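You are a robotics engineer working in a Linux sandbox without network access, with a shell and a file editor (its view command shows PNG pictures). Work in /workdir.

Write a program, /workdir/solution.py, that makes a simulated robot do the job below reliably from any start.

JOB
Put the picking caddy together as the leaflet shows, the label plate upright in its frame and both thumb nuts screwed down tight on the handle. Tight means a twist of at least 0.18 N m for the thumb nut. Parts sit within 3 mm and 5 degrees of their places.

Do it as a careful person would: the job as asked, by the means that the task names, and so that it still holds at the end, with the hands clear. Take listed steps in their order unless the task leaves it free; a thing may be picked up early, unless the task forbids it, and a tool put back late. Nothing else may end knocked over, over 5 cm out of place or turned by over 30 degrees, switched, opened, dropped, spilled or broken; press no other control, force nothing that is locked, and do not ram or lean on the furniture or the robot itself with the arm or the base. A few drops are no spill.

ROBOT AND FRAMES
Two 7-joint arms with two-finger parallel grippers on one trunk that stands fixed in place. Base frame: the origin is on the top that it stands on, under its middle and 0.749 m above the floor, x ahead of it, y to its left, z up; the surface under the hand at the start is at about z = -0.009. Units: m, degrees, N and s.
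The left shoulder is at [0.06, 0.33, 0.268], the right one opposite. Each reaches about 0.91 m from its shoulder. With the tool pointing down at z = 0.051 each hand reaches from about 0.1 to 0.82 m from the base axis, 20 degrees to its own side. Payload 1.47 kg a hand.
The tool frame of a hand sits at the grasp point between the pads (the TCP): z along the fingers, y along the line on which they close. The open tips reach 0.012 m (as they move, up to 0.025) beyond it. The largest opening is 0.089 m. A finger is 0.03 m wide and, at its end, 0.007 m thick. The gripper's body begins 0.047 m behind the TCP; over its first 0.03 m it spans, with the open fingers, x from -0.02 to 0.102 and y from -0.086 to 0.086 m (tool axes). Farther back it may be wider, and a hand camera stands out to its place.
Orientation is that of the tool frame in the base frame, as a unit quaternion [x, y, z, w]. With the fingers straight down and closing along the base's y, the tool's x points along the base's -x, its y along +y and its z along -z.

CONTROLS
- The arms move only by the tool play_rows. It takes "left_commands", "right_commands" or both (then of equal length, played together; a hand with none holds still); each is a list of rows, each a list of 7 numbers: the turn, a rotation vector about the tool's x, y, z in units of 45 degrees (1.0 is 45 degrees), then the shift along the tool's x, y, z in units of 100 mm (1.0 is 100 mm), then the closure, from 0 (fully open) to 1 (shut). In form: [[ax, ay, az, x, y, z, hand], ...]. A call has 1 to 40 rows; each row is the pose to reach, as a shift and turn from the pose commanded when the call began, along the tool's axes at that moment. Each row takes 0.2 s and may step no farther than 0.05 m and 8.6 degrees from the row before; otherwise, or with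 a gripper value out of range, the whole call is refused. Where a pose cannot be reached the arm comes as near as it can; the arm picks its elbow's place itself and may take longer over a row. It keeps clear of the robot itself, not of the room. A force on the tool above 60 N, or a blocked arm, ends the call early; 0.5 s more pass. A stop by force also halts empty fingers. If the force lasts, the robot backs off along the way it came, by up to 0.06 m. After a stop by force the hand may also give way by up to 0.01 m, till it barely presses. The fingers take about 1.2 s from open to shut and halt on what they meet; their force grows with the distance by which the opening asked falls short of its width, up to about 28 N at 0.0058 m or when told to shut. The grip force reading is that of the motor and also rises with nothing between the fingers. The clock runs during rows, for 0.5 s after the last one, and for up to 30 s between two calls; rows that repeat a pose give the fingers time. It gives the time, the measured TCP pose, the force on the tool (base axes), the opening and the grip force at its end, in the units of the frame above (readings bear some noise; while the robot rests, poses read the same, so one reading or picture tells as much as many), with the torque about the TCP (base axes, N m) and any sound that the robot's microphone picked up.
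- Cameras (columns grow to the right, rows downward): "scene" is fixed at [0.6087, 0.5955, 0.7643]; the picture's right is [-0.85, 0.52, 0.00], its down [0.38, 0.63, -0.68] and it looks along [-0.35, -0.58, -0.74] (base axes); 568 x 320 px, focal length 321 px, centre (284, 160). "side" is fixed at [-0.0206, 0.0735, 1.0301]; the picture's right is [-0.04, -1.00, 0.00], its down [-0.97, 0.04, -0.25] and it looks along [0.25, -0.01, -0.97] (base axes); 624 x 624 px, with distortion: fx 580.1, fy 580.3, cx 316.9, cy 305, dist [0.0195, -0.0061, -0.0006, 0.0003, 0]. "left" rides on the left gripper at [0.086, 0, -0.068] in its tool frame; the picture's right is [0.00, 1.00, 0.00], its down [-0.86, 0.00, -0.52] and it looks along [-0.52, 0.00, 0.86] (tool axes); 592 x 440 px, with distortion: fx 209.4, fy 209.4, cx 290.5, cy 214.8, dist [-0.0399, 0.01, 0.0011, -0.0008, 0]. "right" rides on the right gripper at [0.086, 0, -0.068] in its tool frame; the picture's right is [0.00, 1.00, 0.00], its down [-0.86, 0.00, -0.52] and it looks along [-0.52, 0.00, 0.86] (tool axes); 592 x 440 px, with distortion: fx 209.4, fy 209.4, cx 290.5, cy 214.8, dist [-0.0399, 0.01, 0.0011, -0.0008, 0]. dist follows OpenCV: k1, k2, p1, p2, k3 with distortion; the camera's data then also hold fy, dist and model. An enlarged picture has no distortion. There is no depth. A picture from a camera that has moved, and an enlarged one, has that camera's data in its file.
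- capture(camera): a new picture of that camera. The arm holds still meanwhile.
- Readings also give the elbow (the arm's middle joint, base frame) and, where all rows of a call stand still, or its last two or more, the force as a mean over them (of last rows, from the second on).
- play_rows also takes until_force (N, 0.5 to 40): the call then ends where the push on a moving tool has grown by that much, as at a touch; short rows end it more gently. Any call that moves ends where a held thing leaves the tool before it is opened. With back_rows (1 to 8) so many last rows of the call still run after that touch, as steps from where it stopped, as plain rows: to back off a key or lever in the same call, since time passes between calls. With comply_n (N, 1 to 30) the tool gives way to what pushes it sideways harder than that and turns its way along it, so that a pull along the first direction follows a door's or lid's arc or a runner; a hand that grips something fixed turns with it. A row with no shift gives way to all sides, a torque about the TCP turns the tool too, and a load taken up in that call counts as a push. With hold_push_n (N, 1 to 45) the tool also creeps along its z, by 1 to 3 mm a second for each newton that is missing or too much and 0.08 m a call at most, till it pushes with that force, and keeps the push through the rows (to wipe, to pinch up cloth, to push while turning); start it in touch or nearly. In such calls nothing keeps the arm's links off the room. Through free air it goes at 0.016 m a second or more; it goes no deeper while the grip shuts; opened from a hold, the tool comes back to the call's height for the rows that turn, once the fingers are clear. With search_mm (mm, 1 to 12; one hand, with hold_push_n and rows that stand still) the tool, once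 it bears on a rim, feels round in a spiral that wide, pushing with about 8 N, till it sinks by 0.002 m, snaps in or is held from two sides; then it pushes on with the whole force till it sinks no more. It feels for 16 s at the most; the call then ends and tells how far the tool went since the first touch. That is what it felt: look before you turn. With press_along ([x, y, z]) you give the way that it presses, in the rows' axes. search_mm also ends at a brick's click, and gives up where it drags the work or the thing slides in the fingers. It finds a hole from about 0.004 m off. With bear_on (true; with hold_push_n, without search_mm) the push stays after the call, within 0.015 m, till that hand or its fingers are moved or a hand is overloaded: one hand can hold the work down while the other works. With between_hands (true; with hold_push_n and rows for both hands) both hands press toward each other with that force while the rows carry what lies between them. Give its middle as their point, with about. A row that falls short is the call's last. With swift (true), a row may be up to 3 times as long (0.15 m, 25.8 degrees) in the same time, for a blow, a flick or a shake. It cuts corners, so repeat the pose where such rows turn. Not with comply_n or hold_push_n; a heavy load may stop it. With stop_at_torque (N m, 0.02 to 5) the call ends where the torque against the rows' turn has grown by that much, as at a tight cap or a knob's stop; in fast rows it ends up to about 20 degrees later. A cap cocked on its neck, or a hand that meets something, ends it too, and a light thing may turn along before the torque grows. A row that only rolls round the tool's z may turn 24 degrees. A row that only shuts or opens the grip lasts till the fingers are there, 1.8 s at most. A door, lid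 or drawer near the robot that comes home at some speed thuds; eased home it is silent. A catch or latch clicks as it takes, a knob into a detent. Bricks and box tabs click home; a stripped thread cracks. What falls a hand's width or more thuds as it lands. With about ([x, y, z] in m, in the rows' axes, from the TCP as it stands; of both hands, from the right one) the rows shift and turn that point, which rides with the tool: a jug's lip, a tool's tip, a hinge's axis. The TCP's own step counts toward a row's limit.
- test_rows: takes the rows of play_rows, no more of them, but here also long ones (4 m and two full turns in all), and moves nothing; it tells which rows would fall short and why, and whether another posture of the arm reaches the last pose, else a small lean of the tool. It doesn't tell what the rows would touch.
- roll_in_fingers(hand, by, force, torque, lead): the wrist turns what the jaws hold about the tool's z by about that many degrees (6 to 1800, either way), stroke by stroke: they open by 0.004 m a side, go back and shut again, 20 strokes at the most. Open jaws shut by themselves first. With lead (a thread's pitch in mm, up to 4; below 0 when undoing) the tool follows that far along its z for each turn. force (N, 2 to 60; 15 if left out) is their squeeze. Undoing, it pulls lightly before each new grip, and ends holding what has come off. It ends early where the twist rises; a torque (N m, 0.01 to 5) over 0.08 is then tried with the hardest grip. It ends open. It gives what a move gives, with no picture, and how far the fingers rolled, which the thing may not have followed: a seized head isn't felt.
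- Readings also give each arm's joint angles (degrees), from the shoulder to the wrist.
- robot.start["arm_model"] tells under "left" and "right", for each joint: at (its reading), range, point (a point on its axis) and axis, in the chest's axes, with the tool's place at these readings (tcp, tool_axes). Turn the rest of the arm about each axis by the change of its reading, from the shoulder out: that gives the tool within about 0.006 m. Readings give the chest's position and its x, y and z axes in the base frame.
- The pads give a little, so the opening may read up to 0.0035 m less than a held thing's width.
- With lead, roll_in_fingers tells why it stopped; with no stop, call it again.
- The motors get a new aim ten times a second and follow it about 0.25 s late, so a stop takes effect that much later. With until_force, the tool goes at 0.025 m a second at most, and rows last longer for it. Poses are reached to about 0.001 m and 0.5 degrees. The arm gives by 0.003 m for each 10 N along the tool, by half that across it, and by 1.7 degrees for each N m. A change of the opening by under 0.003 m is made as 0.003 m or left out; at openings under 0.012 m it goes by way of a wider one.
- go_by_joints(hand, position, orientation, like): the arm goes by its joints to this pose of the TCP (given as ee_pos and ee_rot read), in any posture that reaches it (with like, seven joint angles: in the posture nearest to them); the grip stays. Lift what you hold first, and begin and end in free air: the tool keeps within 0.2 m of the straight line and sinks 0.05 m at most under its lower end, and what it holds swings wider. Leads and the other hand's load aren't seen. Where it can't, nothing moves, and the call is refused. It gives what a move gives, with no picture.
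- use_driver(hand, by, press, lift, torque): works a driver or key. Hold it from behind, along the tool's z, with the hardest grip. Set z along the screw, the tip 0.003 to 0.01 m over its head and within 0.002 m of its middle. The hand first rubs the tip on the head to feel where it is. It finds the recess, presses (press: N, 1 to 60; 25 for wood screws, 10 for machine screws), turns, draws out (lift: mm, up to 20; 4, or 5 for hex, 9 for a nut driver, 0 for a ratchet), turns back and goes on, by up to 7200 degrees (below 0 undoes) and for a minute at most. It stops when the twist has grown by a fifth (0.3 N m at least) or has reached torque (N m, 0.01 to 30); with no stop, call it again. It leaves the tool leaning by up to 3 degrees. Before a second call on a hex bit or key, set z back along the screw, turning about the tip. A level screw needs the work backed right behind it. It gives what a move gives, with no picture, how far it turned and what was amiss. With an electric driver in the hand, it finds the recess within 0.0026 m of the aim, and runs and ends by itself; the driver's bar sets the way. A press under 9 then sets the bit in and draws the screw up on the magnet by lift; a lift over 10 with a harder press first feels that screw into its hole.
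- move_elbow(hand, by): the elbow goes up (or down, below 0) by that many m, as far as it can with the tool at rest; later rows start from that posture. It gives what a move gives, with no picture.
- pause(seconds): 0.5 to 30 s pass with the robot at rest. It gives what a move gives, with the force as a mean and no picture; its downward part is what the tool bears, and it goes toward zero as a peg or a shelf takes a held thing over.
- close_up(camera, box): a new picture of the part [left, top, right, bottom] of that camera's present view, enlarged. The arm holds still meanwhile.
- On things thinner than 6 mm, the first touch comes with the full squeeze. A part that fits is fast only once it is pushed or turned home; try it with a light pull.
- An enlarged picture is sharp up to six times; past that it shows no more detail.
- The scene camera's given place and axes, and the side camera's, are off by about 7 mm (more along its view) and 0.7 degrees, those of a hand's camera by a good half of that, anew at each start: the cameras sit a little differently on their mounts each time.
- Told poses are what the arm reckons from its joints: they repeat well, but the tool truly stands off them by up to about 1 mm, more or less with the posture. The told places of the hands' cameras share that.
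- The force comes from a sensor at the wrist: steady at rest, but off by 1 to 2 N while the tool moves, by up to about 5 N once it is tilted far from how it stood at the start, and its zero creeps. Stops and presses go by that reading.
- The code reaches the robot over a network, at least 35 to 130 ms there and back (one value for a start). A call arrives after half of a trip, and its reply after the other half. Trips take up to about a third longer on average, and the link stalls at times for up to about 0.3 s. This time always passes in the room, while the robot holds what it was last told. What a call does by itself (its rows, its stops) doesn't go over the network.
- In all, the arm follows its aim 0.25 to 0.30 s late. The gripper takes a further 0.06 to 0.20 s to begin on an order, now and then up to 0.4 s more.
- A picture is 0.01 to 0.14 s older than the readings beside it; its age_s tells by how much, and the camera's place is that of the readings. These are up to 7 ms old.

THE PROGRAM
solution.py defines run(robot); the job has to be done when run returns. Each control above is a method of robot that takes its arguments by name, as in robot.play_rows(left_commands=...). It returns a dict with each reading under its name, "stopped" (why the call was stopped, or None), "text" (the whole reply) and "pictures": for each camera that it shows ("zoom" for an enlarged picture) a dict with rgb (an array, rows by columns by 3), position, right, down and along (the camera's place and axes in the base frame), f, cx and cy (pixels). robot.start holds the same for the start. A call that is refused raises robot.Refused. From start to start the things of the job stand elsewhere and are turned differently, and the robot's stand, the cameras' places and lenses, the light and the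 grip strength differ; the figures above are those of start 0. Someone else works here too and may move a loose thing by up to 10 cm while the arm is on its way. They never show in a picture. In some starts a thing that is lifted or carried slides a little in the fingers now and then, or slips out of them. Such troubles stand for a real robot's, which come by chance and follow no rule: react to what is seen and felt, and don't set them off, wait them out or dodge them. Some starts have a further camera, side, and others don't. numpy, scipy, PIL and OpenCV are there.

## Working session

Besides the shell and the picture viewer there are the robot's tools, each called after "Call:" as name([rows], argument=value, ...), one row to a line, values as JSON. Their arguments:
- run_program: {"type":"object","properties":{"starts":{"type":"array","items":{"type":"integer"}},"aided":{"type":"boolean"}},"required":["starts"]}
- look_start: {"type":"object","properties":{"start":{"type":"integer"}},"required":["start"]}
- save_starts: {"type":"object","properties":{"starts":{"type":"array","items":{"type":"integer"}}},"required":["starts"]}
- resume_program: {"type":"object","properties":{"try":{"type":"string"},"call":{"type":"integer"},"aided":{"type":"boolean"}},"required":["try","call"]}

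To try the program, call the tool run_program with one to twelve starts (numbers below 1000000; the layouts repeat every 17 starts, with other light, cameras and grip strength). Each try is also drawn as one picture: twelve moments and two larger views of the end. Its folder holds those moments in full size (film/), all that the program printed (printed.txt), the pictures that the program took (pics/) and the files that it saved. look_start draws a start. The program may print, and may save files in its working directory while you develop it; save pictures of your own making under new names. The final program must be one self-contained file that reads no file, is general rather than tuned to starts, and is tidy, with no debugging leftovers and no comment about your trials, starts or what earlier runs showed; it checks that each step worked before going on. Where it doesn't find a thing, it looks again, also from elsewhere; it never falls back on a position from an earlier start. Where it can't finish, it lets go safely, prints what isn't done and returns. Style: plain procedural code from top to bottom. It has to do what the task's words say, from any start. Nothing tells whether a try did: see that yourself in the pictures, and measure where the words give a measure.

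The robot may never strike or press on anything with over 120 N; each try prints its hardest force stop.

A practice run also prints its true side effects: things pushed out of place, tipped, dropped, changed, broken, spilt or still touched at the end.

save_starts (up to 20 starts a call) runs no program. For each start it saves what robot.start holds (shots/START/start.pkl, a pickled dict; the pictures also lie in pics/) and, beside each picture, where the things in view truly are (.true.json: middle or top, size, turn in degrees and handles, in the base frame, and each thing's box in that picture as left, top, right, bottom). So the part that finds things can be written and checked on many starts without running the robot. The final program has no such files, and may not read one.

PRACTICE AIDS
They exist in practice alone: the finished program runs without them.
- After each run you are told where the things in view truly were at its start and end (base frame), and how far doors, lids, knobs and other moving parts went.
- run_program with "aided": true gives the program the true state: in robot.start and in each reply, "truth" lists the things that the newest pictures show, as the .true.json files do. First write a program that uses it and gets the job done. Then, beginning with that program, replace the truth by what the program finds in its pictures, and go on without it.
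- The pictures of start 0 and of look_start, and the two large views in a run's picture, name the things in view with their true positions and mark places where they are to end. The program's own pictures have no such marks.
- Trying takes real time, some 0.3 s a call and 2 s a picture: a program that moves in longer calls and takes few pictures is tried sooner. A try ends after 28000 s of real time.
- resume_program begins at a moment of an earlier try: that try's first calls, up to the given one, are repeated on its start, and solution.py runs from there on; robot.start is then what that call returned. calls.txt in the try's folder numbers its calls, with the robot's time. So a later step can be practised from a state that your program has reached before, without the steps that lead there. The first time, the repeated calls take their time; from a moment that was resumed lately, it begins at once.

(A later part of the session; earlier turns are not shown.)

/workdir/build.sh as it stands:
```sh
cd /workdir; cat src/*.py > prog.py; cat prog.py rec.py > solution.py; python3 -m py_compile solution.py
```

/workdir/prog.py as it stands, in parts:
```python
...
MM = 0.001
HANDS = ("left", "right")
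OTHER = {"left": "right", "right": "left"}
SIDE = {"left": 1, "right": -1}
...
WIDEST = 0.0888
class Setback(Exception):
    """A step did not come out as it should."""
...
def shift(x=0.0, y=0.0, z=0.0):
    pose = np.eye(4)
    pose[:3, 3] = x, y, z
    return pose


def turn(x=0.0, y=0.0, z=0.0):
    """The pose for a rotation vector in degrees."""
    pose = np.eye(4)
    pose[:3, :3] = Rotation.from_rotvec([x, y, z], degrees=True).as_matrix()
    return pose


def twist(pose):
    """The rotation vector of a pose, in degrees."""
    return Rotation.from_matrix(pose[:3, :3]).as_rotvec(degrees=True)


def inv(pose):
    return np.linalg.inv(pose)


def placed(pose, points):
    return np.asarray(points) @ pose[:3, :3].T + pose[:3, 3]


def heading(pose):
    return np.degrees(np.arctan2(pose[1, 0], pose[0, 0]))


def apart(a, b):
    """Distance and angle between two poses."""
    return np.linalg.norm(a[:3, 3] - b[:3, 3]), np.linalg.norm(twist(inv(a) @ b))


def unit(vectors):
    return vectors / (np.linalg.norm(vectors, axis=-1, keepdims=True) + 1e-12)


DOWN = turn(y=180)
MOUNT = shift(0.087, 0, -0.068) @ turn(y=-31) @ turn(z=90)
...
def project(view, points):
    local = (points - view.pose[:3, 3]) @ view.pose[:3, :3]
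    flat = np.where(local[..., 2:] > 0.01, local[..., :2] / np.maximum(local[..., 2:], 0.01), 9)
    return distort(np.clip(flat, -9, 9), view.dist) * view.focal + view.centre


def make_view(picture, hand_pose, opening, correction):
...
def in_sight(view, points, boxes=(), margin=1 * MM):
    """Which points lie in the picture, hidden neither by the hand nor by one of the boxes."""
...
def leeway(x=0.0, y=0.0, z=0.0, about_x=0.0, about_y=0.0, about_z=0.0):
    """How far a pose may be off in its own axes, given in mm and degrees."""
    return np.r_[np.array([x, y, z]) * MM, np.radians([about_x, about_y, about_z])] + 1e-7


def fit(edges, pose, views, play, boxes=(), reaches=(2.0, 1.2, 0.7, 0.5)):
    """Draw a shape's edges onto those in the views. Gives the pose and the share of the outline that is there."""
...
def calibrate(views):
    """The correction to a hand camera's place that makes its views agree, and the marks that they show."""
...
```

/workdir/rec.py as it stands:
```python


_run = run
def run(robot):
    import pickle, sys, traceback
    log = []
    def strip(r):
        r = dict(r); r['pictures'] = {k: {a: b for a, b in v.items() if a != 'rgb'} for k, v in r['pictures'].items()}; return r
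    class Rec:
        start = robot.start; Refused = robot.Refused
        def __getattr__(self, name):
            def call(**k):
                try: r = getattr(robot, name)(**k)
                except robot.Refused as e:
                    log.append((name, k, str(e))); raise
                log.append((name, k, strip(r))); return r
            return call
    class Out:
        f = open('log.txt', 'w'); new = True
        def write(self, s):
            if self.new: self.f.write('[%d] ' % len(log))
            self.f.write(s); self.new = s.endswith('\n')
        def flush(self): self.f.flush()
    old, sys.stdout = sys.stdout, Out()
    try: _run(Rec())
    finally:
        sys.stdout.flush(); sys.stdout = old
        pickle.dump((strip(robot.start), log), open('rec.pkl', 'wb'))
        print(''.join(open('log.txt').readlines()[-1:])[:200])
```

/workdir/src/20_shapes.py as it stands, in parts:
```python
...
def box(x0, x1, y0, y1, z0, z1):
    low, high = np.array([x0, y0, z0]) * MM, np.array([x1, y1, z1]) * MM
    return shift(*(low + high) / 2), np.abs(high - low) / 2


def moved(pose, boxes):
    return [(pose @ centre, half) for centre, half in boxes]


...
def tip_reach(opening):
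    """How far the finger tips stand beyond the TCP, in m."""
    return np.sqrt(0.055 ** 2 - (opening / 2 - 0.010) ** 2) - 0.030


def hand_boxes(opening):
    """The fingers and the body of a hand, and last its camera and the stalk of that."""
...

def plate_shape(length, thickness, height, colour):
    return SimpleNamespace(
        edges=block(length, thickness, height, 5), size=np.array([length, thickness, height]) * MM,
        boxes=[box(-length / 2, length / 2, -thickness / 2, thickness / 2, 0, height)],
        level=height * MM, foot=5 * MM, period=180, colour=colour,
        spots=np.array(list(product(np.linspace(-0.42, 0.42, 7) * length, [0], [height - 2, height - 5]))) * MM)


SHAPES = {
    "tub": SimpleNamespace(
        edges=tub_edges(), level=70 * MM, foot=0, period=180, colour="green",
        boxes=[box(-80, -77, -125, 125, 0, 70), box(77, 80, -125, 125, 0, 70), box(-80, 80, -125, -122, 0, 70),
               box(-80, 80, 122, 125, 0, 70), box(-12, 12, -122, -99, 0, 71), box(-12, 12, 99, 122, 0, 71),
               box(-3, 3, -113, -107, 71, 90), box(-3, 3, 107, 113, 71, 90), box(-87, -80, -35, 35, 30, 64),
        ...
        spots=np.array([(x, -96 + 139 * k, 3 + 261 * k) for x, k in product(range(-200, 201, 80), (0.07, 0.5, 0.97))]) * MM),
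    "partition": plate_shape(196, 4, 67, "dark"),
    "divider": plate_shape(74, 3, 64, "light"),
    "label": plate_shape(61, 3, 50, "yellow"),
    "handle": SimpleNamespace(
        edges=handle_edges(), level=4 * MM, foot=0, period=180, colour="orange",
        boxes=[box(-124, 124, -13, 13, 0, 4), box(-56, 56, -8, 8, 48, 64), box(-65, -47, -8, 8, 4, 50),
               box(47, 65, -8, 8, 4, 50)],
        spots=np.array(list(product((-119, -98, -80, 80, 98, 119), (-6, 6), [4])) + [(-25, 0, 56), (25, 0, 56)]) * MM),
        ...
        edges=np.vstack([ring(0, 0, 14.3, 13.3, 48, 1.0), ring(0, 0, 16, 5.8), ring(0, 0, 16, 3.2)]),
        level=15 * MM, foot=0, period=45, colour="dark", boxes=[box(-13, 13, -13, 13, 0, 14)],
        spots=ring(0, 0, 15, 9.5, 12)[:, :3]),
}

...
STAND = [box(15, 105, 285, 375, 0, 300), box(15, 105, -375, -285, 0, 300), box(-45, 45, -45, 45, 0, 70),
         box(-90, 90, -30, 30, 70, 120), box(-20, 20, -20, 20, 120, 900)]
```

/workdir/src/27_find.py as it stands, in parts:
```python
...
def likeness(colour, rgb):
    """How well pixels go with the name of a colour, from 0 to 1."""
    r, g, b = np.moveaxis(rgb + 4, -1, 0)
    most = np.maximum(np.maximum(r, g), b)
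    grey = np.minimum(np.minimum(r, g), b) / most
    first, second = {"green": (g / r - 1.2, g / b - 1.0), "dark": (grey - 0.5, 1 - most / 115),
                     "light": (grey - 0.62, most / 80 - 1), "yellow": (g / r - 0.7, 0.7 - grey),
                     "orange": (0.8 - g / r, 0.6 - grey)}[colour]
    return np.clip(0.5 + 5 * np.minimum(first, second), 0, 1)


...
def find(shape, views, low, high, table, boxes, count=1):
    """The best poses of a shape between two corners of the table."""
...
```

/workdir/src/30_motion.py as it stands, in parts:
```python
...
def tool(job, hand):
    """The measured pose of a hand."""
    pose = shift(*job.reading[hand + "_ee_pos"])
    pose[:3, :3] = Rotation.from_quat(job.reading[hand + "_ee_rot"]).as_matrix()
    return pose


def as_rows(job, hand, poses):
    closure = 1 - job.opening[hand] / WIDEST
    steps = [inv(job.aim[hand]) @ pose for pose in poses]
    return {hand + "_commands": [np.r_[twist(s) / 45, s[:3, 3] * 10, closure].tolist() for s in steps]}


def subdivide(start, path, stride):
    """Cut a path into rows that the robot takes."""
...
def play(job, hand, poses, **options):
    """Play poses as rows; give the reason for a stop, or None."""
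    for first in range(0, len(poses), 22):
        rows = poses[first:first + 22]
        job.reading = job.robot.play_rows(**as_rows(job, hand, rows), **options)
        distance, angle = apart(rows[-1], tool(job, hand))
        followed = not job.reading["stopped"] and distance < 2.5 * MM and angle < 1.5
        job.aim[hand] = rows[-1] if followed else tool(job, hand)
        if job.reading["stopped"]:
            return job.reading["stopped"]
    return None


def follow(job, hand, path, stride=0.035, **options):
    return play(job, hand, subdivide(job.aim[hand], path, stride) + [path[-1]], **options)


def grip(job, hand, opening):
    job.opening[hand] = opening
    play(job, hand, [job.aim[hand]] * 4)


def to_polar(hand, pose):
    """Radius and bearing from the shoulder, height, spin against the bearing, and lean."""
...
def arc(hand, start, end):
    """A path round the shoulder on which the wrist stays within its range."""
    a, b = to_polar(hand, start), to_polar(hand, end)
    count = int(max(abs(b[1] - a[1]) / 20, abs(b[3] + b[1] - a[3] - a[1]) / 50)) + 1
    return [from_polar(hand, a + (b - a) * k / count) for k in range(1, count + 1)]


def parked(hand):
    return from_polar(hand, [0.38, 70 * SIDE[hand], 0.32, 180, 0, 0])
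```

View /workdir/pics/m.png

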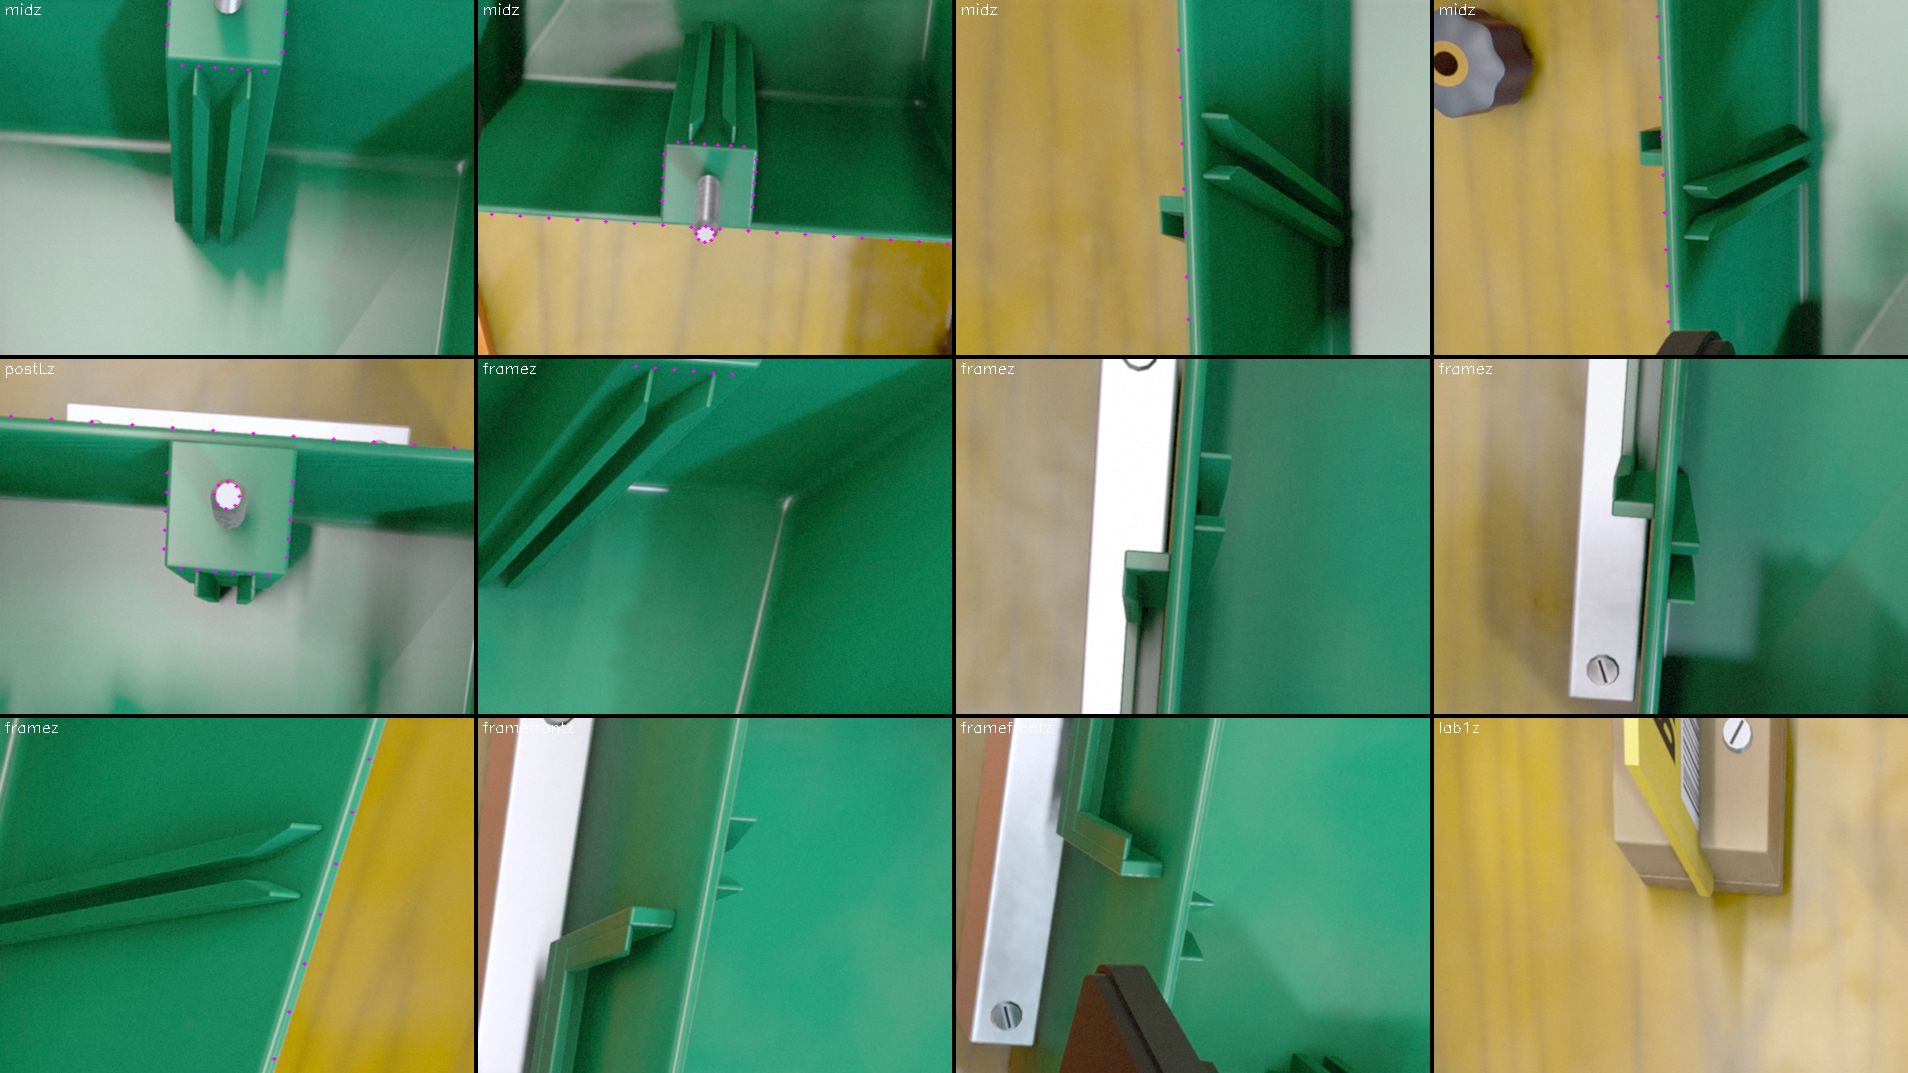

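```bash
cd /workdir && python3 - <<'E'
s=open('src/20_shapes.py').read()
s=s.replace('''def plate_shape(length, thickness, height, colour):
    return SimpleNamespace(
''','''def plate_shape(length, thickness, height, colour, bite):
    return SimpleNamespace(
        top=height * MM, width=thickness * MM, opening=18 * MM, bite=bite * MM,
''')
s=s.replace('(196, 4, 67, "dark")','(196, 4, 67, "dark", 24)').replace('(74, 3, 64, "light")','(74, 3, 64, "light", 22)').replace('(61, 3, 50, "yellow")','(61, 3, 50, "yellow", 12)')
s=s.replace('''level=4 * MM, foot=0, period=180, colour="orange",
''','''level=4 * MM, foot=0, period=180, colour="orange",
        top=64 * MM, width=16 * MM, opening=36 * MM, bite=22 * MM,
''')
s=s.replace('''boxes=[box(-13, 13, -13, 13, 0, 14)],
''','''boxes=[box(-13, 13, -13, 13, 0, 14)],
        top=16 * MM, width=27 * MM, opening=40 * MM, bite=13 * MM,
''')
s+='''
# Where the parts belong, in the tub's frame, in the leaflet's order.
SEATS = ([("partition", shift(z=3 * MM) @ turn(z=90))]
         + [("divider", shift(x * MM, y * MM, 3 * MM)) for y, x in product((-42, 42), (39.5, -39.5))]
         + [("label", shift(-82.2 * MM, 0, 34.5 * MM) @ turn(z=90)), ("handle", shift(z=71 * MM) @ turn(z=90))]
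         + [("nut", shift(0, y * MM, 75 * MM)) for y in (-110, 110)])
'''
open('src/20_shapes.py','w').write(s)
s=open('src/27_find.py').read()
s=s.replace('"yellow": (g / r - 0.7, 0.7 - grey)','"yellow": (0.25 - np.abs(g / r - 0.93), 0.7 - grey)')
open('src/27_find.py','w').write(s)
s=open('src/30_motion.py').read()
s=s.replace('''        job.aim[hand] = rows[-1] if followed else tool(job, hand)
''','''        job.aim[hand] = rows[-1] if followed else tool(job, hand)
        if not followed: print("   play", job.reading["stopped"], round(distance * 1e3, 1), round(angle, 1), job.reading[hand + "_force"], job.reading[hand + "_width"])  # DEBUG
''')
open('src/30_motion.py','w').write(s)
E
cat > src/40_plan.py <<'E'


# ---------------------------------------------------------------- planning

def raised(pose, height):
    return shift(z=height) @ pose


def obstacles(job, *ignored):
    things = [thing for thing in job.things if all(thing is not other for other in ignored)]
    return job.fixtures + [part for thing in things for part in moved(thing.pose, thing.shape.boxes)]


def clearance(boxes, others):
    """The gap that two sets of boxes leave at least."""
    (a, half_a), (b, half_b) = (map(np.array, zip(*group)) for group in (boxes, others))
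    axes_a, axes_b = np.broadcast_arrays(a[:, None, :3, :3], b[None, :, :3, :3])
    across = np.cross(axes_a[..., None], axes_b[..., None, :], axis=2).reshape(len(a), len(b), 3, 9)
    axes = unit(np.concatenate([axes_a, axes_b, across], -1).swapaxes(-1, -2))
    gaps = (np.abs(axes @ (a[:, None] - b)[..., :3, 3:]) - np.abs(axes @ axes_a) @ half_a[:, None, :, None]
            - np.abs(axes @ axes_b) @ half_b[..., None])
    return gaps.max(2).min()


def route(job, hand, start, end, body, room):
    """A path up, round the shoulder and down on which the body stays clear of the room, or None."""
    for height in (0.19, 0.27, 0.37):
        first, last = (raised(pose, max(job.table + height - pose[2, 3], 0)) for pose in (start, end))
        path = [first] + arc(hand, first, last)
        if all(clearance(moved(pose, body), room) > 12 * MM for pose in subdivide(first, path, 0.02)):
            return path + [end]
    return None


def in_reach(job, hand, path):
    try:
        text = job.robot.test_rows(**as_rows(job, hand, path))["text"]
    except job.robot.Refused as refusal:
        print("   refused", refusal)  # DEBUG
        return False
    if "every row is in reach" not in text: print("   reach", hand, len(path), text[:260].replace("\n", " "))  # DEBUG
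    return "every row is in reach" in text


def travel(job, hand, end, held=None):
    body = hand_boxes(job.opening[hand]) + (moved(held.in_hand, held.shape.boxes) if held else [])
    path = route(job, hand, job.aim[hand], end, body, obstacles(job, held))
    if path is None:
        raise Setback("there is no free way")
    if follow(job, hand, path) or apart(tool(job, hand), end)[0] > 4 * MM:
        raise Setback("the arm did not get there")


def park(job, hand):
    if job.active == hand:
        travel(job, hand, parked(hand))
        job.reading = job.robot.move_elbow(hand=hand, by=0.2)
        job.aim[hand], job.active = tool(job, hand), None


def take_turn(job, hand, opening):
    """Clear the way for a hand and set its fingers."""
    park(job, OTHER[hand])
    job.active = hand
    if job.opening[hand] != opening:
        grip(job, hand, opening)


def strain(hand, pose):
    """How awkward a pose is for an arm."""
    radius, bearing, _, spin = to_polar(hand, pose @ shift(z=-0.1))[:4]
    return (30 * max(0.27 - radius, radius - 0.62, 0) + ((spin - 180) / 135) ** 6
            + max(abs(bearing) - 70, 0) / 30)


def grasps(shape):
    """Tool poses that hold a shape, in its frame, each with a cost."""
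    yaws = np.arange(0, 360, 22.5) if shape.period == 45 else (0, 180)
    for yaw, pitch in product(yaws, (0, 15, -15, 30, -30, 42, -42)):
        tips = shape.top - shape.bite + 15 * MM * abs(np.sin(np.radians(pitch)))
        on_lobes = shape.period == 45 and yaw % 45 == 0
        yield (shift(z=tips) @ turn(z=yaw) @ DOWN @ turn(y=pitch) @ shift(z=-tip_reach(shape.width)),
               abs(pitch) / 8 + on_lobes)


def choose_grasp(job, thing, goal):
    """A hand, a grasp and a turn of the goal with which the thing can be taken and brought there."""
    shape, room, options = thing.shape, obstacles(job, thing), []
    body = hand_boxes(shape.opening)
    goals = [goal @ turn(z=yaw) for yaw in range(0, 360, max(shape.period, 90))]

    def cramp(pose):
        gap = clearance(moved(pose, body), room)
        return max(6 * MM - gap, 0) / (3 * MM) if gap > 1 * MM else np.inf

    for grasp, cost in grasps(shape):
        cost += cramp(thing.pose @ grasp)
        for end in goals if cost < np.inf else []:
            total = cost + cramp(end @ grasp)
            options += [(total + strain(hand, thing.pose @ grasp) + strain(hand, end @ grasp)
                         + 0.3 * (hand != job.active), hand, grasp, end) for hand in HANDS if total < np.inf]
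    for cost, hand, grasp, end in sorted(options, key=lambda option: option[0])[:60]:
        take_turn(job, hand, shape.opening)
        there = route(job, hand, job.aim[hand], thing.pose @ grasp, body, obstacles(job))
        onward = route(job, hand, thing.pose @ grasp, end @ grasp, body + moved(inv(grasp), shape.boxes), room)
        if there and onward and in_reach(job, hand, there + onward):
            print(" plan", thing.kind, hand, round(cost, 1), to_polar(hand, thing.pose @ grasp).round(2), to_polar(hand, end @ grasp).round(2))  # DEBUG
            return hand, grasp, end
    raise Setback("no hand can take it")
E
cat > src/50_look.py <<'E'


# ---------------------------------------------------------------- looking

def snapshot(job, hand, part=None):
    if part is None:
        picture = job.robot.capture(camera=hand)["pictures"][hand]
    else:
        picture = job.robot.close_up(camera=hand, box=part)["pictures"]["zoom"]
    return make_view(picture, tool(job, hand), job.reading[hand + "_width"], job.correction[hand])


def close_views(job, hand, points, width=200):
    """Enlarged pictures, each of so many pixels of the hand camera's view, that cover the points."""
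    lens, pose, views = job.lens[hand], tool(job, hand), []
    points = placed(lens.tool @ inv(pose), points)
    pixels = project(lens, points[in_sight(lens, points)])
    size, full = np.array([width, width * 3 // 4]), np.array(lens.rgb.shape[1::-1])
    while len(pixels) > 3 and len(views) < 4:
        covered = pixels[max(np.all(np.abs(pixels[:, None] - np.vstack([pixels, pixels.mean(0)])) < 0.45 * size, -1).T, key=sum)]
        corner = np.clip((covered.min(0) + covered.max(0) - size) / 2, 0, full - size).astype(int)
        views.append(snapshot(job, hand, np.r_[corner, corner + size].tolist()))
        pixels = pixels[np.any((pixels < corner) | (pixels > corner + size), 1)]
    return views


def camera_over(x, y, z, yaw, pitch):
    """The tool pose that brings a hand camera to a place."""
    return shift(x, y, z) @ turn(z=yaw) @ DOWN @ turn(y=pitch) @ shift(*-MOUNT[:3, 3])


def survey(job, hand):
    """Pictures of a hand's side of the table from high up, with the camera turned many ways."""
    take_turn(job, hand, WIDEST)
    views = []
    for x, y, z, yaw, pitch in [(0.25, 0.62, 0.40, 200, 10), (0.33, 0.50, 0.40, 110, 15), (0.38, 0.42, 0.40, 50, 15),
                                (0.42, 0.36, 0.40, 180, 20), (0.40, 0.28, 0.40, 290, 20), (0.32, 0.16, 0.40, 270, 25),
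                                (0.27, 0.12, 0.42, 200, 0), (0.30, 0.07, 0.40, 120, 20), (0.33, 0.05, 0.40, 20, 15)]:
        travel(job, hand, camera_over(x, y * SIDE[hand], z, yaw * SIDE[hand], pitch))
        views.append(snapshot(job, hand))
    return views


def take_stock(job):
    """Calibrate both hand cameras and find every thing of the job."""
    views = []
    for hand in HANDS:
        own = survey(job, hand)
        job.correction[hand] = calibrate(own)[0]
        for view in own:
            view.pose = view.pose @ job.correction[hand]
        job.lens[hand] = own[0]
        views += own
    middle = np.zeros(2)
    for kind, count, low, high in [("tub", 1, (0.12, -0.5), (0.5, 0.5)), ("leaflet", 1, (0.1, -0.5), (0.5, 0.5)),
                                   ("divider", 4, (-0.1, 0.13), (0.2, 0.48)), ("label", 1, (-0.18, 0.14), (0.1, 0.4)),
                                   ("partition", 1, (-0.05, -0.42), (0.25, -0.15)),
                                   ("handle", 1, (-0.35, -0.58), (0.42, 0.3)), ("nut", 2, (-0.35, -0.58), (0.42, 0.3))]:
        for pose in find(SHAPES[kind], views, middle + low, middle + high, job.table, obstacles(job), count):
            job.things.append(SimpleNamespace(kind=kind, shape=SHAPES[kind], pose=pose, seat=None))
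            print("found", kind, pose[:3, 3].round(4), round(heading(pose), 1))  # DEBUG
        middle = job.things[0].pose[:2, 3]
    job.table = np.median([thing.pose[2, 3] - thing.shape.foot for thing in job.things]) - 0.5 * MM
    for thing in job.things:
        thing.pose[2, 3] = job.table + thing.shape.foot
        if thing.shape.foot:
            job.fixtures += moved(thing.pose, [box(-25, 25, -25, 25, -5, 14)])
    job.tub = job.things[0]
    if job.tub.pose[0, 0] < 0:
        job.tub.pose = job.tub.pose @ turn(z=180)


def refit(job, hand, thing, play, width=200, held=None):
    """Where a thing is by fresh close-ups, and how well they bear that out."""
    views = close_views(job, hand, placed(thing.pose, thing.shape.edges[:, :3]), width)
    boxes = obstacles(job, thing, held) + (moved(tool(job, hand) @ held.in_hand, held.shape.boxes) if held else [])
    pose, support = fit(thing.shape.edges, thing.pose, views, play, boxes, (3.0, 2.0, 1.2, 0.7, 0.5))
    print("  refit", thing.kind, len(views), ((inv(thing.pose) @ pose)[:3, 3] * 1e3).round(2), twist(inv(thing.pose) @ pose).round(2), round(support, 2))  # DEBUG
    return pose, support
E
cat > src/90_run.py <<'E'


# ---------------------------------------------------------------- the job

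def pick(job, thing, goal):
    hand, grasp, end = choose_grasp(job, thing, goal)
    travel(job, hand, raised(thing.pose @ grasp, thing.shape.bite + 20 * MM))
    thing.pose, support = refit(job, hand, thing, leeway(3, 3, 0.3, 0, 0, 4))
    target = thing.pose @ grasp
    if follow(job, hand, [raised(target, thing.shape.bite + 10 * MM), target], until_force=6):
        raise Setback("the fingers met something")
    grip(job, hand, 0)
    thing.in_hand = inv(tool(job, hand)) @ thing.pose
    thing.in_hand[1, 3] = 0
    print("  gripped", job.reading[hand + "_width"], job.reading[hand + "_grip_force"], job.reading[hand + "_force"], job.reading[hand + "_ft_torque"])  # DEBUG
    spy(job, hand, thing)  # DEBUG
    follow(job, hand, [raised(target, 30 * MM)], 0.01)
    spy(job, hand, thing)  # DEBUG
    return hand, inv(job.tub.pose) @ end


def spy(job, hand, thing):  # DEBUG
    reply = job.robot.close_up(camera=hand, box=[170, 130, 410, 310])  # DEBUG
    names = {'partition': 'long partition', 'divider': 'short divider', 'label': 'label plate', 'handle': 'carry handle', 'nut': 'thumb nut'}  # DEBUG
    mid = placed(tool(job, hand) @ thing.in_hand, [0, 0, thing.shape.top / 2])  # DEBUG
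    for t in sorted([t for t in reply.get("truth") or [] if t["name"] == names[thing.kind]], key=lambda t: np.linalg.norm(t["centre"] - mid))[:1]:  # DEBUG
        print("  spy off", (tool(job, hand)[:3, :3].T @ (t["centre"] - mid) * 1e3).round(1), "tilt", t["tilt"], "in tub", (placed(inv(job.tub.pose), t["centre"]) * 1e3).round(1), t["foot_top_z"], job.reading[hand + "_width"])  # DEBUG


def insert(job, hand, thing, seat):
    entry = {"partition": 68, "divider": 67, "label": 36, "handle": 19, "nut": 15}[thing.kind] * MM
    travel(job, hand, raised(job.tub.pose @ seat @ inv(thing.in_hand), entry + 25 * MM), thing)
    spy(job, hand, thing)  # DEBUG
    job.tub.pose, support = refit(job, hand, job.tub, leeway(2, 2, 1, 0, 0, 0.5), held=thing)
    target = job.tub.pose @ seat @ inv(thing.in_hand)
    follow(job, hand, [raised(target, entry + 5 * MM)])
    stop = follow(job, hand, [raised(target, 4 * MM)], 0.003, until_force=8) or follow(job, hand, [raised(target, -4 * MM)], 0.001, until_force=6)
    print("  down", ((inv(target) @ tool(job, hand))[:3, 3] * 1e3).round(1), job.reading[hand + "_force"], job.reading[hand + "_ft_torque"])  # DEBUG
    spy(job, hand, thing)  # DEBUG
    if thing.kind == "nut":
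        for _ in range(4):
            job.reading = job.robot.roll_in_fingers(hand=hand, by=1080, force=20, torque=0.26, lead=1.0)
            print("  roll", [l for l in job.reading["text"].split("\n") if not l.startswith((OTHER[hand], "chest"))], job.reading["stopped"])  # DEBUG
            print("  at", ((inv(target) @ tool(job, hand))[:3, 3] * 1e3).round(1), twist(inv(target) @ tool(job, hand)).round(1))  # DEBUG
            spy(job, hand, thing)  # DEBUG
            if job.reading["stopped"]:
                break
        job.aim[hand] = tool(job, hand)
    grip(job, hand, thing.shape.opening)
    follow(job, hand, [raised(job.aim[hand], thing.shape.bite + 20 * MM)], 0.015)
    thing.pose, thing.seat = job.tub.pose @ seat, seat
    refit(job, hand, thing, leeway(1, 1, 3, 0, 2, 1))


def run(robot):
    job = SimpleNamespace(robot=robot, reading=robot.start, opening=dict.fromkeys(HANDS, WIDEST), active=None,
                          correction=dict.fromkeys(HANDS, np.eye(4)), lens={}, things=[], fixtures=list(STAND),
                          table=-5 * MM)
    np.set_printoptions(suppress=True, linewidth=200)  # DEBUG
    job.aim = {hand: tool(job, hand) for hand in HANDS}
    for hand in HANDS:
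        up = raised(job.aim[hand], max(0.32 - job.aim[hand][2, 3], 0))
        follow(job, hand, [up, up @ turn(z=job.reading[hand + "_joint angles"][6] * SIDE[hand] / 3)])
        job.active = hand
        park(job, hand)
    take_stock(job)
    for kind, seat in SEATS:
        thing = next(thing for thing in job.things if thing.kind == kind and thing.seat is None)
        hand, seat = pick(job, thing, job.tub.pose @ seat)
        insert(job, hand, thing, seat)
    park(job, job.active)
E
sh build.sh
```

```text
(no output)
```

Call:
run_program(starts=[2], aided=true)

```text
start 2: the program ran to its end; ended at 721 s after 254 calls; force stops 0; side effects: none; picture: runs/009_start2/film.png
truly, at the start (base frame, m): long partition middle [0.406, 0.0, 0.029], turned -96.0 degrees; short divider middle [0.431, 0.621, 0.028], turned -6.0 degrees; short divider middle [0.425, 0.571, 0.028], turned -6.0 degrees; short divider middle [0.42, 0.522, 0.028], turned -6.0 degrees; short divider middle [0.415, 0.472, 0.028], turned -6.0 degrees; label plate middle [0.311, 0.538, 0.021], turned -96.0 degrees; carry handle middle [0.195, -0.114, 0.023], turned 21.0 degrees; thumb nut middle [0.488, 0.043, -0.001], turned 23.0 degrees; thumb nut middle [0.583, 0.007, -0.001], turned -76.0 degrees; caddy tub middle [0.331, 0.285, 0.036], turned -96.0 degrees; leaflet middle [0.614, 0.359, 0.124], turned -98.0 degrees
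truly, at the end (base frame, m): long partition middle [0.336, 0.285, 0.028], turned -96.0 degrees; short divider middle [0.379, 0.322, 0.027], turned -6.0 degrees; short divider middle [0.293, 0.247, 0.027], turned -5.0 degrees; short divider middle [0.421, 0.522, 0.028], turned -6.0 degrees; short divider middle [0.415, 0.472, 0.028], turned -6.0 degrees; label plate middle [0.254, 0.292, 0.05], turned 84.0 degrees; carry handle middle [0.336, 0.284, 0.095], turned 84.0 degrees; thumb nut middle [0.325, 0.175, 0.077], turned -175.0 degrees; thumb nut middle [0.347, 0.394, 0.077], turned 90.0 degrees
[252]   refit nut 1 [-0.03  0.08  0.65] [-0.    0.27  0.41] 0.11
```

```bash
cd /workdir; cut -c1-700 runs/009_start2/log.txt
```

```text
[22]    play None 2.7 0.3 [0.3, 0.4, 0.1] 0.0887
[25] marks 312 [ 1.1  1.2 -8.7] [-0.21  0.05  0.47]
[46] marks 464 [ 3.8 -1.7  1.4] [0.23 0.16 0.04]
[46] found tub [ 0.335   0.2849 -0.0124] 174.0
[46] found leaflet [ 0.6145  0.3582 -0.01  ] -98.3
[46] found divider [ 0.4155  0.4722 -0.0036] 173.4
[46] found divider [ 0.4263  0.5721 -0.0026] 174.1
[46] found divider [ 0.4318  0.6233 -0.0039] 173.9
[46] found divider [ 0.4209  0.5227 -0.0028] 173.4
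[46] found label [ 0.3125  0.5385 -0.005 ] 85.8
[46] found partition [ 0.4054  0.0011 -0.0036] 84.0
[46] found handle [ 0.1944 -0.1132 -0.0066] 20.9
[46] found nut [ 0.4879  0.0445 -0.0078] 25.6
[46] found nut [ 0.5826  0.0078 -0.0077] 13.8
[51]  plan partition left 0.4 [  0.48 -43.6    0.06 127.64   0.    -0.  ] [ 0.28 -9.31  0.06 93.27  0.    0.  ]
[55]   refit partition 2 [-1.21 -0.71 -0.09] [ 0.   -0.   -0.08] 0.68
[56]    play None 2.7 0.2 [0.6, 0.5, 0.1] 0.0184
[57]   gripped 0.004 21.8 [-2.2, 0.6, 1.0] [-0.06, 0.22, 0.01]
[58]   spy off [-0.3 -0.3  0.3] tilt 1 in tub [ 101.5 -275.8   38.1] [-0.004, 0.063] 0.004
[60]   spy off [-0.2  0.4 -0.5] tilt 0 in tub [ 100.6 -276.9   70.1] [0.027, 0.095] 0.004
[62]   spy off [-0.   0.3 -0.2] tilt 0 in tub [ -1.   -0.  131.1] [0.088, 0.156] 0.004
[66]   refit tub 4 [ 0.34 -0.77 -1.06] [ 0.    0.   -0.01] 0.75
[70]    play stopped in row 7 (left hand): the force on the tool changed by as much as was asked; the commanded pose now lies on the row's line, as far along as the tool got 5.8 0.2 [0.0, 0.4, 0.6] 0.004
[70]   down [-0.1 -0.  -1.8] [0.0, 0.4, 0.6] [-0.14, 0.09, -0.03]
[71]   spy off [0.3 0.3 0.1] tilt 0 in tub [-0.3 -0.1 38.2] [-0.005, 0.062] 0.004
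[75]   refit partition 2 [ 1.33 -0.24 -0.27] [ 0.   -1.31  0.01] 0.86
[76]  plan divider left 0.0 [  0.38  21.8    0.06 151.58   0.    -0.  ] [  0.32 -16.49   0.06 190.45   0.     0.  ]
[78]   refit divider 1 [ 0.19  0.35 -0.1 ] [-0.   0.   0.6] 0.61
[80]   gripped 0.0029 20.8 [0.6, 0.3, -0.1] [-0.05, 0.1, -0.02]
[81]   spy off [-0.3 -0.  -0.2] tilt 0 in tub [ 59.5 195.2  38.2] [-0.004, 0.06] 0.0029
[82]    play stopped in row 5 (left hand): the held thing left the tool; the commanded pose is now the measured one 1.3 0.4 [0.5, 0.5, 0.0] 0.0
[83]   spy off [-0.4  1.2 29.7] tilt 1 in tub [ 59.6 194.2  38.2] [-0.004, 0.06] 0.0
[85]   spy off [  21.8 -236.5   89.9] tilt 0 in tub [ 59.5 195.2  38.2] [-0.004, 0.06] 0.0
[87]   refit tub 2 [-0.32  0.32 -0.05] [ 0.   -0.   -0.03] 0.53
[91]   down [-0.5  0.2  4. ] [0.4, 0.4, 0.0] [-0.07, 0.07, -0.01]
[92]   spy off [  22.1 -237.1   -6.3] tilt 0 in tub [ 59.7 194.9  38.2] [-0.004, 0.06] 0.0
[95]   refit divider 1 [-0.    0.5   0.32] [-0.   -0.15 -0.3 ] 0.29
[96]  plan divider left 0.7 [  0.44  33.47   0.06 140.6    0.    -0.  ] [  0.25 -19.77   0.06 193.7    0.    -0.  ]
[98]   refit divider 1 [ 0.08  0.77 -0.16] [-0.    0.   -0.01] 0.84
[100]   gripped 0.0029 21.8 [0.5, 0.5, -0.2] [-0.07, 0.08, -0.01]
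[101]   spy off [-1.1  0.5 -0.3] tilt 0 in tub [ 59.2 294.4  38.2] [-0.004, 0.06] 0.0029
[103]   spy off [-0.5 -0.4 -0.1] tilt 0 in tub [ 60.1 295.5  68.2] [0.026, 0.09] 0.0029
[105]   spy off [-0.2 -0.1  0. ] tilt 0 in tub [-40.8 -42.  127.2] [0.085, 0.149] 0.0029
[109]   refit tub 4 [0.53 0.06 0.3 ] [ 0.   -0.   -0.02] 0.63
[113]    play stopped in row 6 (left hand): the force on the tool changed by as much as was asked; the commanded pose now lies on the row's line, as far along as the tool got 5.5 0.1 [0.0, 0.7, 0.3] 0.0029
[113]   down [-0.6  0.1 -1.4] [0.0, 0.7, 0.3] [-0.1, 0.02, -0.01]
[114]   spy off [-0.2 -0.1 -0.5] tilt 0 in tub [-40.3 -42.   36.9] [-0.005, 0.059] 0.0029
[117]   refit divider 1 [-0.15 -0.21  1.73] [ 0.    0.76 -0.02] 0.72
[118]  plan divider left 0.0 [  0.47  38.26   0.06 135.65   0.    -0.  ] [  0.32  -1.43   0.06 175.34   0.    -0.  ]
[120]   refit divider 1 [-0.53 -0.82  0.  ] [-0.  -0.   0.1] 0.44
[122]    play None 3.2 0.5 [-0.4, -2.5, 1.2] 0.0032
[122]   gripped 0.0032 21.4 [-0.4, -2.5, 1.2] [-0.23, 0.06, 0.08]
[123]   spy off [-1.2 -0.6 -0.1] tilt 1 in tub [ 59.1 345.8  37.9] [-0.004, 0.06] 0.0032
[125]   spy off [-1.1 -0.6  0.5] tilt 0 in tub [ 56.6 350.5  68.9] [0.027, 0.091] 0.0029
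[127]   spy off [-0.5 -0.4  0.2] tilt 0 in tub [ 38.   43.8 124.9] [0.083, 0.147] 0.0029
[129]   refit tub 2 [-1.15  0.07 -0.28] [ 0.   -0.   -0.03] 0.55
[130]    play None 2.8 0.5 [0.4, 0.7, -0.3] 0.0029
[133]    play stopped in row 5 (left hand): the force on the tool changed by as much as was asked; the commanded pose now lies on the row's line, as far along as the tool got 6.2 0.4 [0.3, 0.3, 0.9] 0.0029
[133]   down [ 1.6 -0.3 -2. ] [0.3, 0.3, 0.9] [-0.06, 0.09, -0.01]
[134]   spy off [-0.9 -0.6 -0.2] tilt 1 in tub [40.3 42.9 37.2] [-0.005, 0.059] 0.0029
[137]   refit divider 1 [-0.03 -0.59  1.07] [ 0.   -0.12 -0.63] 0.87
[138]  plan divider left 0.9 [  0.41  28.1    0.06 145.28   0.    -0.  ] [  0.24   0.15   0.06 173.73   0.    -0.  ]
[140]   refit divider 1 [-0.01  0.75 -0.16] [-0.    0.    0.63] 0.86
[142]   gripped 0.0029 21.0 [0.2, 0.7, 0.1] [-0.11, 0.02, -0.01]
[143]   spy off [-0.8 -0.5 -0.3] tilt 0 in tub [ 59.8 245.1  38.2] [-0.004, 0.06] 0.0029
[144]    play stopped in row 5 (left hand): the held thing left the tool; the commanded pose is now the measured one 0.9 0.4 [0.4, 0.8, -0.2] 0.0
[145]   spy off [-0.4 -0.5 30.1] tilt 0 in tub [ 60.8 245.2  38.2] [-0.004, 0.06] 0.0
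[147]   spy off [79.8 -0.8 89.9] tilt 0 in tub [40.3 42.9 37.2] [-0.005, 0.059] 0.0
[151]   refit tub 4 [0.46 0.39 0.11] [ 0.   -0.    0.12] 0.6
[155]   down [ 0.1 -0.   4.2] [0.6, 0.6, -0.1] [-0.11, 0.09, -0.01]
[156]   spy off [79.3 -0.2 -6. ] tilt 0 in tub [39.9 42.4 37.1] [-0.005, 0.059] 0.0
[159]   refit divider 1 [-0.05  0.48  0.28] [-0.   -0.35 -0.28] 0.36
[160]  plan label left 3.0 [  0.33  39.55   0.06 226.28  -0.    -0.  ] [  0.2  -10.67   0.09  94.67   0.    -0.  ]
[162]   refit label 1 [-0.03  0.92 -0.17] [-0.   -0.   -1.83] 0.79
[164]   gripped 0.0029 20.9 [0.5, 0.6, -0.2] [-0.1, 0.08, -0.01]
[165]   spy off [-0.5 -0.5 -0.3] tilt 0 in tub [-50.2 249.1  31.1] [-0.004, 0.046] 0.0029
[167]   spy off [-0.8 -0.6 -0.7] tilt 0 in tub [-50.2 249.1  62.1] [0.027, 0.077] 0.0029
[170]   spy off [-0.9  0.2  4.4] tilt 0 in tub [-82.5   1.4 116.1] [0.081, 0.132] 0.0029
[174]   refit tub 4 [ 0.86 -0.36 -0.32] [ 0.    0.   -0.03] 0.66
[176]    play stopped in row 3 (left hand): the force on the tool changed by as much as was asked; the commanded pose now lies on the row's line, as far along as the tool got 36.9 0.4 [0.2, 0.8, -0.2] 0.0032
[176]   down [ -0.   -0.8 -40.9] [0.2, 0.8, -0.2] [-0.13, 0.03, -0.02]
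[177]   spy off [-0.7  0.7  4. ] tilt 2 in tub [-82.3   0.8  96.4] [0.061, 0.111] 0.0032
[180]   refit label 1 [-0.2  -1.37  0.43] [-0.   -0.58  0.15] 0.82
[182]  plan handle left 0.2 [  0.46 -73.13   0.06  94.08   0.    -0.  ] [ 0.28 -9.36  0.13 93.33  0.   -0.  ]
[183]    play None 2.8 0.4 [0.5, 0.1, 0.0] 0.036
[185]   refit handle 2 [-0.15 -1.22  0.58] [-0.   -0.   -0.09] 0.55
[187]   gripped 0.016 23.7 [0.5, 0.5, 0.2] [-0.09, 0.08, -0.02]
[188]   spy off [-0.5 -0.1  0.5] tilt 0 in tub [ -98.1 -411.1   33.4] [-0.009, 0.055] 0.016
[190]   spy off [-0.3  0.1  0.4] tilt 0 in tub [ -98.1 -411.1   63.4] [0.021, 0.085] 0.016
[192]   spy off [-0.2 -0.1  0.3] tilt 0 in tub [ -0.8   0.4 144.4] [0.101, 0.166] 0.016
[195]   refit tub 3 [-0.02 -0.37 -1.74] [0.   0.   0.03] 0.84
[197]    play stopped in row 8 (left hand): the force on the tool changed by as much as was asked; the commanded pose now lies on the row's line, as far along as the tool got 0.5 0.3 [-0.3, 0.5, 0.3] 0.016
[197]   down [ 0.2 -0.2 -4.4] [-0.3, 0.5, 0.3] [-0.02, 0.03, 0.03]
[198]   spy off [0.1 0.8 0.3] tilt 0 in tub [ -0.6  -0.3 107.1] [0.063, 0.127] 0.016
[202]   refit handle 2 [-0.48 -0.03  4.63] [-0.   -0.3  -0.08] 0.6
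[204]  plan nut left 0.7 [  0.51 -33.71   0.02 171.76   0.     0.  ] [  0.31 -30.44   0.09 136.93   0.    -0.  ]
[206]   refit nut 1 [ 0.   -1.54  0.13] [ 0.    0.   -2.48] 0.58
[208]   gripped 0.0265 23.8 [0.1, 0.6, 0.5] [-0.1, 0.01, -0.01]
[209]   spy off [-0.3 -0.8  0. ] tilt 0 in tub [ 177.6 -222.8   11.1] [-0.009, 0.007] 0.0265
[211]   spy off [-0.3  0.  -0.3] tilt 0 in tub [ 177.7 -223.8   41.1] [0.021, 0.037] 0.0265
[213]   spy off [-0.3  0.1 -0.3] tilt 0 in tub [  -1.2 -109.9  123.1] [0.103, 0.119] 0.0265
[215]   refit tub 2 [-0.03  1.32  0.59] [-0.    0.   -0.08] 0.79
[217]    play stopped in row 5 (left hand): the force on the tool changed by as much as was asked; the commanded pose now lies on the row's line, as far along as the tool got 11.8 0.3 [0.3, 0.8, 0.5] 0.0265
[217]   down [  0.6   0.1 -15.8] [0.3, 0.8, 0.5] [-0.17, 0.11, -0.01]
[218]   spy off [-0.6  0.2  0.2] tilt 0 in tub [  -0.1 -110.1   98.5] [0.079, 0.095] 0.0265
[219]   roll ['clock: 403.6', 'left_ee_pos: [0.3239, 0.1757, 0.1052]', 'left_ee_rot: [0.455, 0.89, -0.005, 0.001]', 'left_force: [0.2, 0.2, -0.1]', 'left_mean force: [0.24, 0.15, -0.24]', 'left_ft_torque: [-0.03, 0.04, -0.02]', 'left_width: 0.0409', 'left_grip_force: 0.1', 'left_joint angles: [83.9, -34.5, -57.2, 157.5, -37.9, 49.5, -175.6]', 'left_elbow: [0.0891, 0.477, 0.5249]', 'fingers rolled: 1060.0', 'strokes: 7'] None
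[219]   at [  0.6   0.4 -12.8] [  0.8   0.5 160.8]
[220]   spy off [0.  0.5 4.2] tilt 0 in tub [  -0.1 -110.1   91.5] [0.072, 0.088] 0.0409
[221]   roll ['clock: 467.2', 'left_ee_pos: [0.3227, 0.1753, 0.103]', 'left_ee_rot: [0.461, 0.887, -0.001, 0.002]', 'left_force: [0.1, 0.3, -0.3]', 'left_mean force: [0.2, 0.14, -0.37]', 'left_ft_torque: [-0.05, 0.0, -0.01]', 'left_width: 0.0409', 'left_grip_force: 0.1', 'left_joint angles: [84.5, -34.4, -57.5, 157.7, -38.8, 49.4, -175.2]', 'left_elbow: [0.091, 0.4762, 0.5259]', 'fingers rolled: 900.0', 'strokes: 6'] None
[221]   at [  0.6   1.6 -10.6] [  0.5  -0.1 161.6]
[222]   spy off [0.2 0.6 4. ] tilt 0 in tub [  -1.1 -110.2   89.5] [0.07, 0.086] 0.0409
[223]   roll ['clock: 512.6', 'left_ee_pos: [0.3228, 0.1748, 0.1021]', 'left_ee_rot: [0.856, -0.516, 0.002, 0.006]', 'left_force: [0.2, 0.3, 0.0]', 'left_mean force: [0.39, 0.29, 0.07]', 'left_ft_torque: [-0.06, 0.01, -0.01]', 'left_width: 0.0409', 'left_grip_force: 0.1', 'left_joint angles: [48.4, -21.0, -19.6, 159.8, -9.7, 40.3, -24.8]', 'left_elbow: [0.034, 0.3861, 0.559]', 'fingers rolled: 362.0', 'strokes: 5', 'stopped: the twist at the wrist rose to the torque asked for'] the twist at the wrist rose to the torque asked for
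[223]   at [ 1.1  1.7 -9.7] [ -0.4   0.7 -11.1]
[224]   spy off [-0.6 -0.5  4.1] tilt 0 in tub [  -1.  -111.2   88.5] [0.069, 0.085] 0.0409
[227]   refit nut 1 [-0.48  1.25 -0.46] [-0.   -2.32  0.11] 0.14
[228]  plan nut left 0.5 [  0.61 -31.66   0.02 203.     0.    -0.  ] [  0.29  12.72   0.09 228.7    0.    -0.  ]
[230]   refit nut 1 [ 0.6  -1.51  0.14] [0.   0.   0.12] 0.53
[232]   gripped 0.0265 24.5 [0.1, 0.3, 0.2] [-0.02, -0.01, 0.0]
[233]   spy off [-0.7 -1.   0. ] tilt 0 in tub [ 275.2 -249.8   10.5] [-0.009, 0.007] 0.0265
[235]   spy off [-0.1 -1.1  0.5] tilt 0 in tub [ 276.2 -249.6   39.5] [0.02, 0.036] 0.0265
[238]   spy off [ 0.1 -0.3 -2.6] tilt 0 in tub [ -1.4 110.  125.5] [0.106, 0.122] 0.0265
[240]   refit tub 2 [-0.69 -0.67 -0.96] [ 0.   -0.    0.11] 0.74
[242]    play stopped in row 5 (left hand): the force on the tool changed by as much as was asked; the commanded pose now lies on the row's line, as far along as the tool got 10.4 0.3 [0.1, -0.1, 0.1] 0.0265
[242]   down [ -0.1  -0.2 -14.4] [0.1, -0.1, 0.1] [-0.05, 0.0, -0.02]
[243]   spy off [ 0.5 -0.4 -2.1] tilt 0 in tub [ -0.5 110.6  99.5] [0.079, 0.095] 0.0265
[244]   roll ['clock: 599.9', 'left_ee_pos: [0.3458, 0.3939, 0.1012]', 'left_ee_rot: [-0.51, 0.86, 0.008, 0.003]', 'left_force: [0.0, 0.3, -0.3]', 'left_mean force: [0.22, 0.26, -0.21]', 'left_ft_torque: [-0.05, -0.01, -0.01]', 'left_width: 0.0396', 'left_grip_force: 0.0', 'left_joint angles: [21.3, -27.0, -36.5, 161.3, -24.5, 43.6, -112.5]', 'left_elbow: [-0.0181, 0.3939, 0.5481]', 'fingers rolled: 1080.0', 'strokes: 7'] None
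[244]   at [ -0.2  -0.4 -11. ] [  -1.4    1.  -179.8]
[245]   spy off [-1.3  0.1  0.5] tilt 0 in tub [ -0.5 110.6  93.5] [0.073, 0.089] 0.0396
[246]   roll ['clock: 665.4', 'left_ee_pos: [0.3457, 0.393, 0.0984]', 'left_ee_rot: [0.076, 0.997, 0.007, -0.002]', 'left_force: [0.3, 0.4, -0.4]', 'left_mean force: [0.22, 0.59, -0.33]', 'left_ft_torque: [-0.05, 0.04, -0.01]', 'left_width: 0.0409', 'left_grip_force: 0.1', 'left_joint angles: [32.5, -31.0, -48.5, 160.7, -33.5, 46.3, -175.7]', 'left_elbow: [-0.021, 0.428, 0.5372]', 'fingers rolled: 970.0', 'strokes: 6'] None
[246]   at [-1.1 -0.  -8.2] [  -0.4    1.  -109.7]
[247]   spy off [-0.9 -0.2  0.7] tilt 0 in tub [ -0.3 108.7  90.5] [0.07, 0.086] 0.0409
[248]   roll ['clock: 712.0', 'left_ee_pos: [0.348, 0.3933, 0.097]', 'left_ee_rot: [0.981, -0.192, -0.003, -0.006]', 'left_force: [-0.1, 0.2, -0.1]', 'left_mean force: [-0.24, 0.16, 0.11]', 'left_ft_torque: [-0.03, -0.03, -0.01]', 'left_width: 0.0409', 'left_grip_force: 0.0', 'left_joint angles: [4.7, -22.2, -18.3, 161.8, -11.8, 40.1, -25.3]', 'left_elbow: [-0.0031, 0.352, 0.5582]', 'fingers rolled: 368.0', 'strokes: 5', 'stopped: the twist at the wrist rose to the torque asked for'] the twist at the wrist rose to the torque asked for
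[248]   at [ 0.3  1.8 -6.8] [ 0.9  0.1 83.7]
[249]   spy off [-1.5 -0.1  0.3] tilt 0 in tub [  0.6 109.8  89.5] [0.069, 0.085] 0.0409
[252]   refit nut 1 [-0.03  0.08  0.65] [-0.    0.27  0.41] 0.11
```

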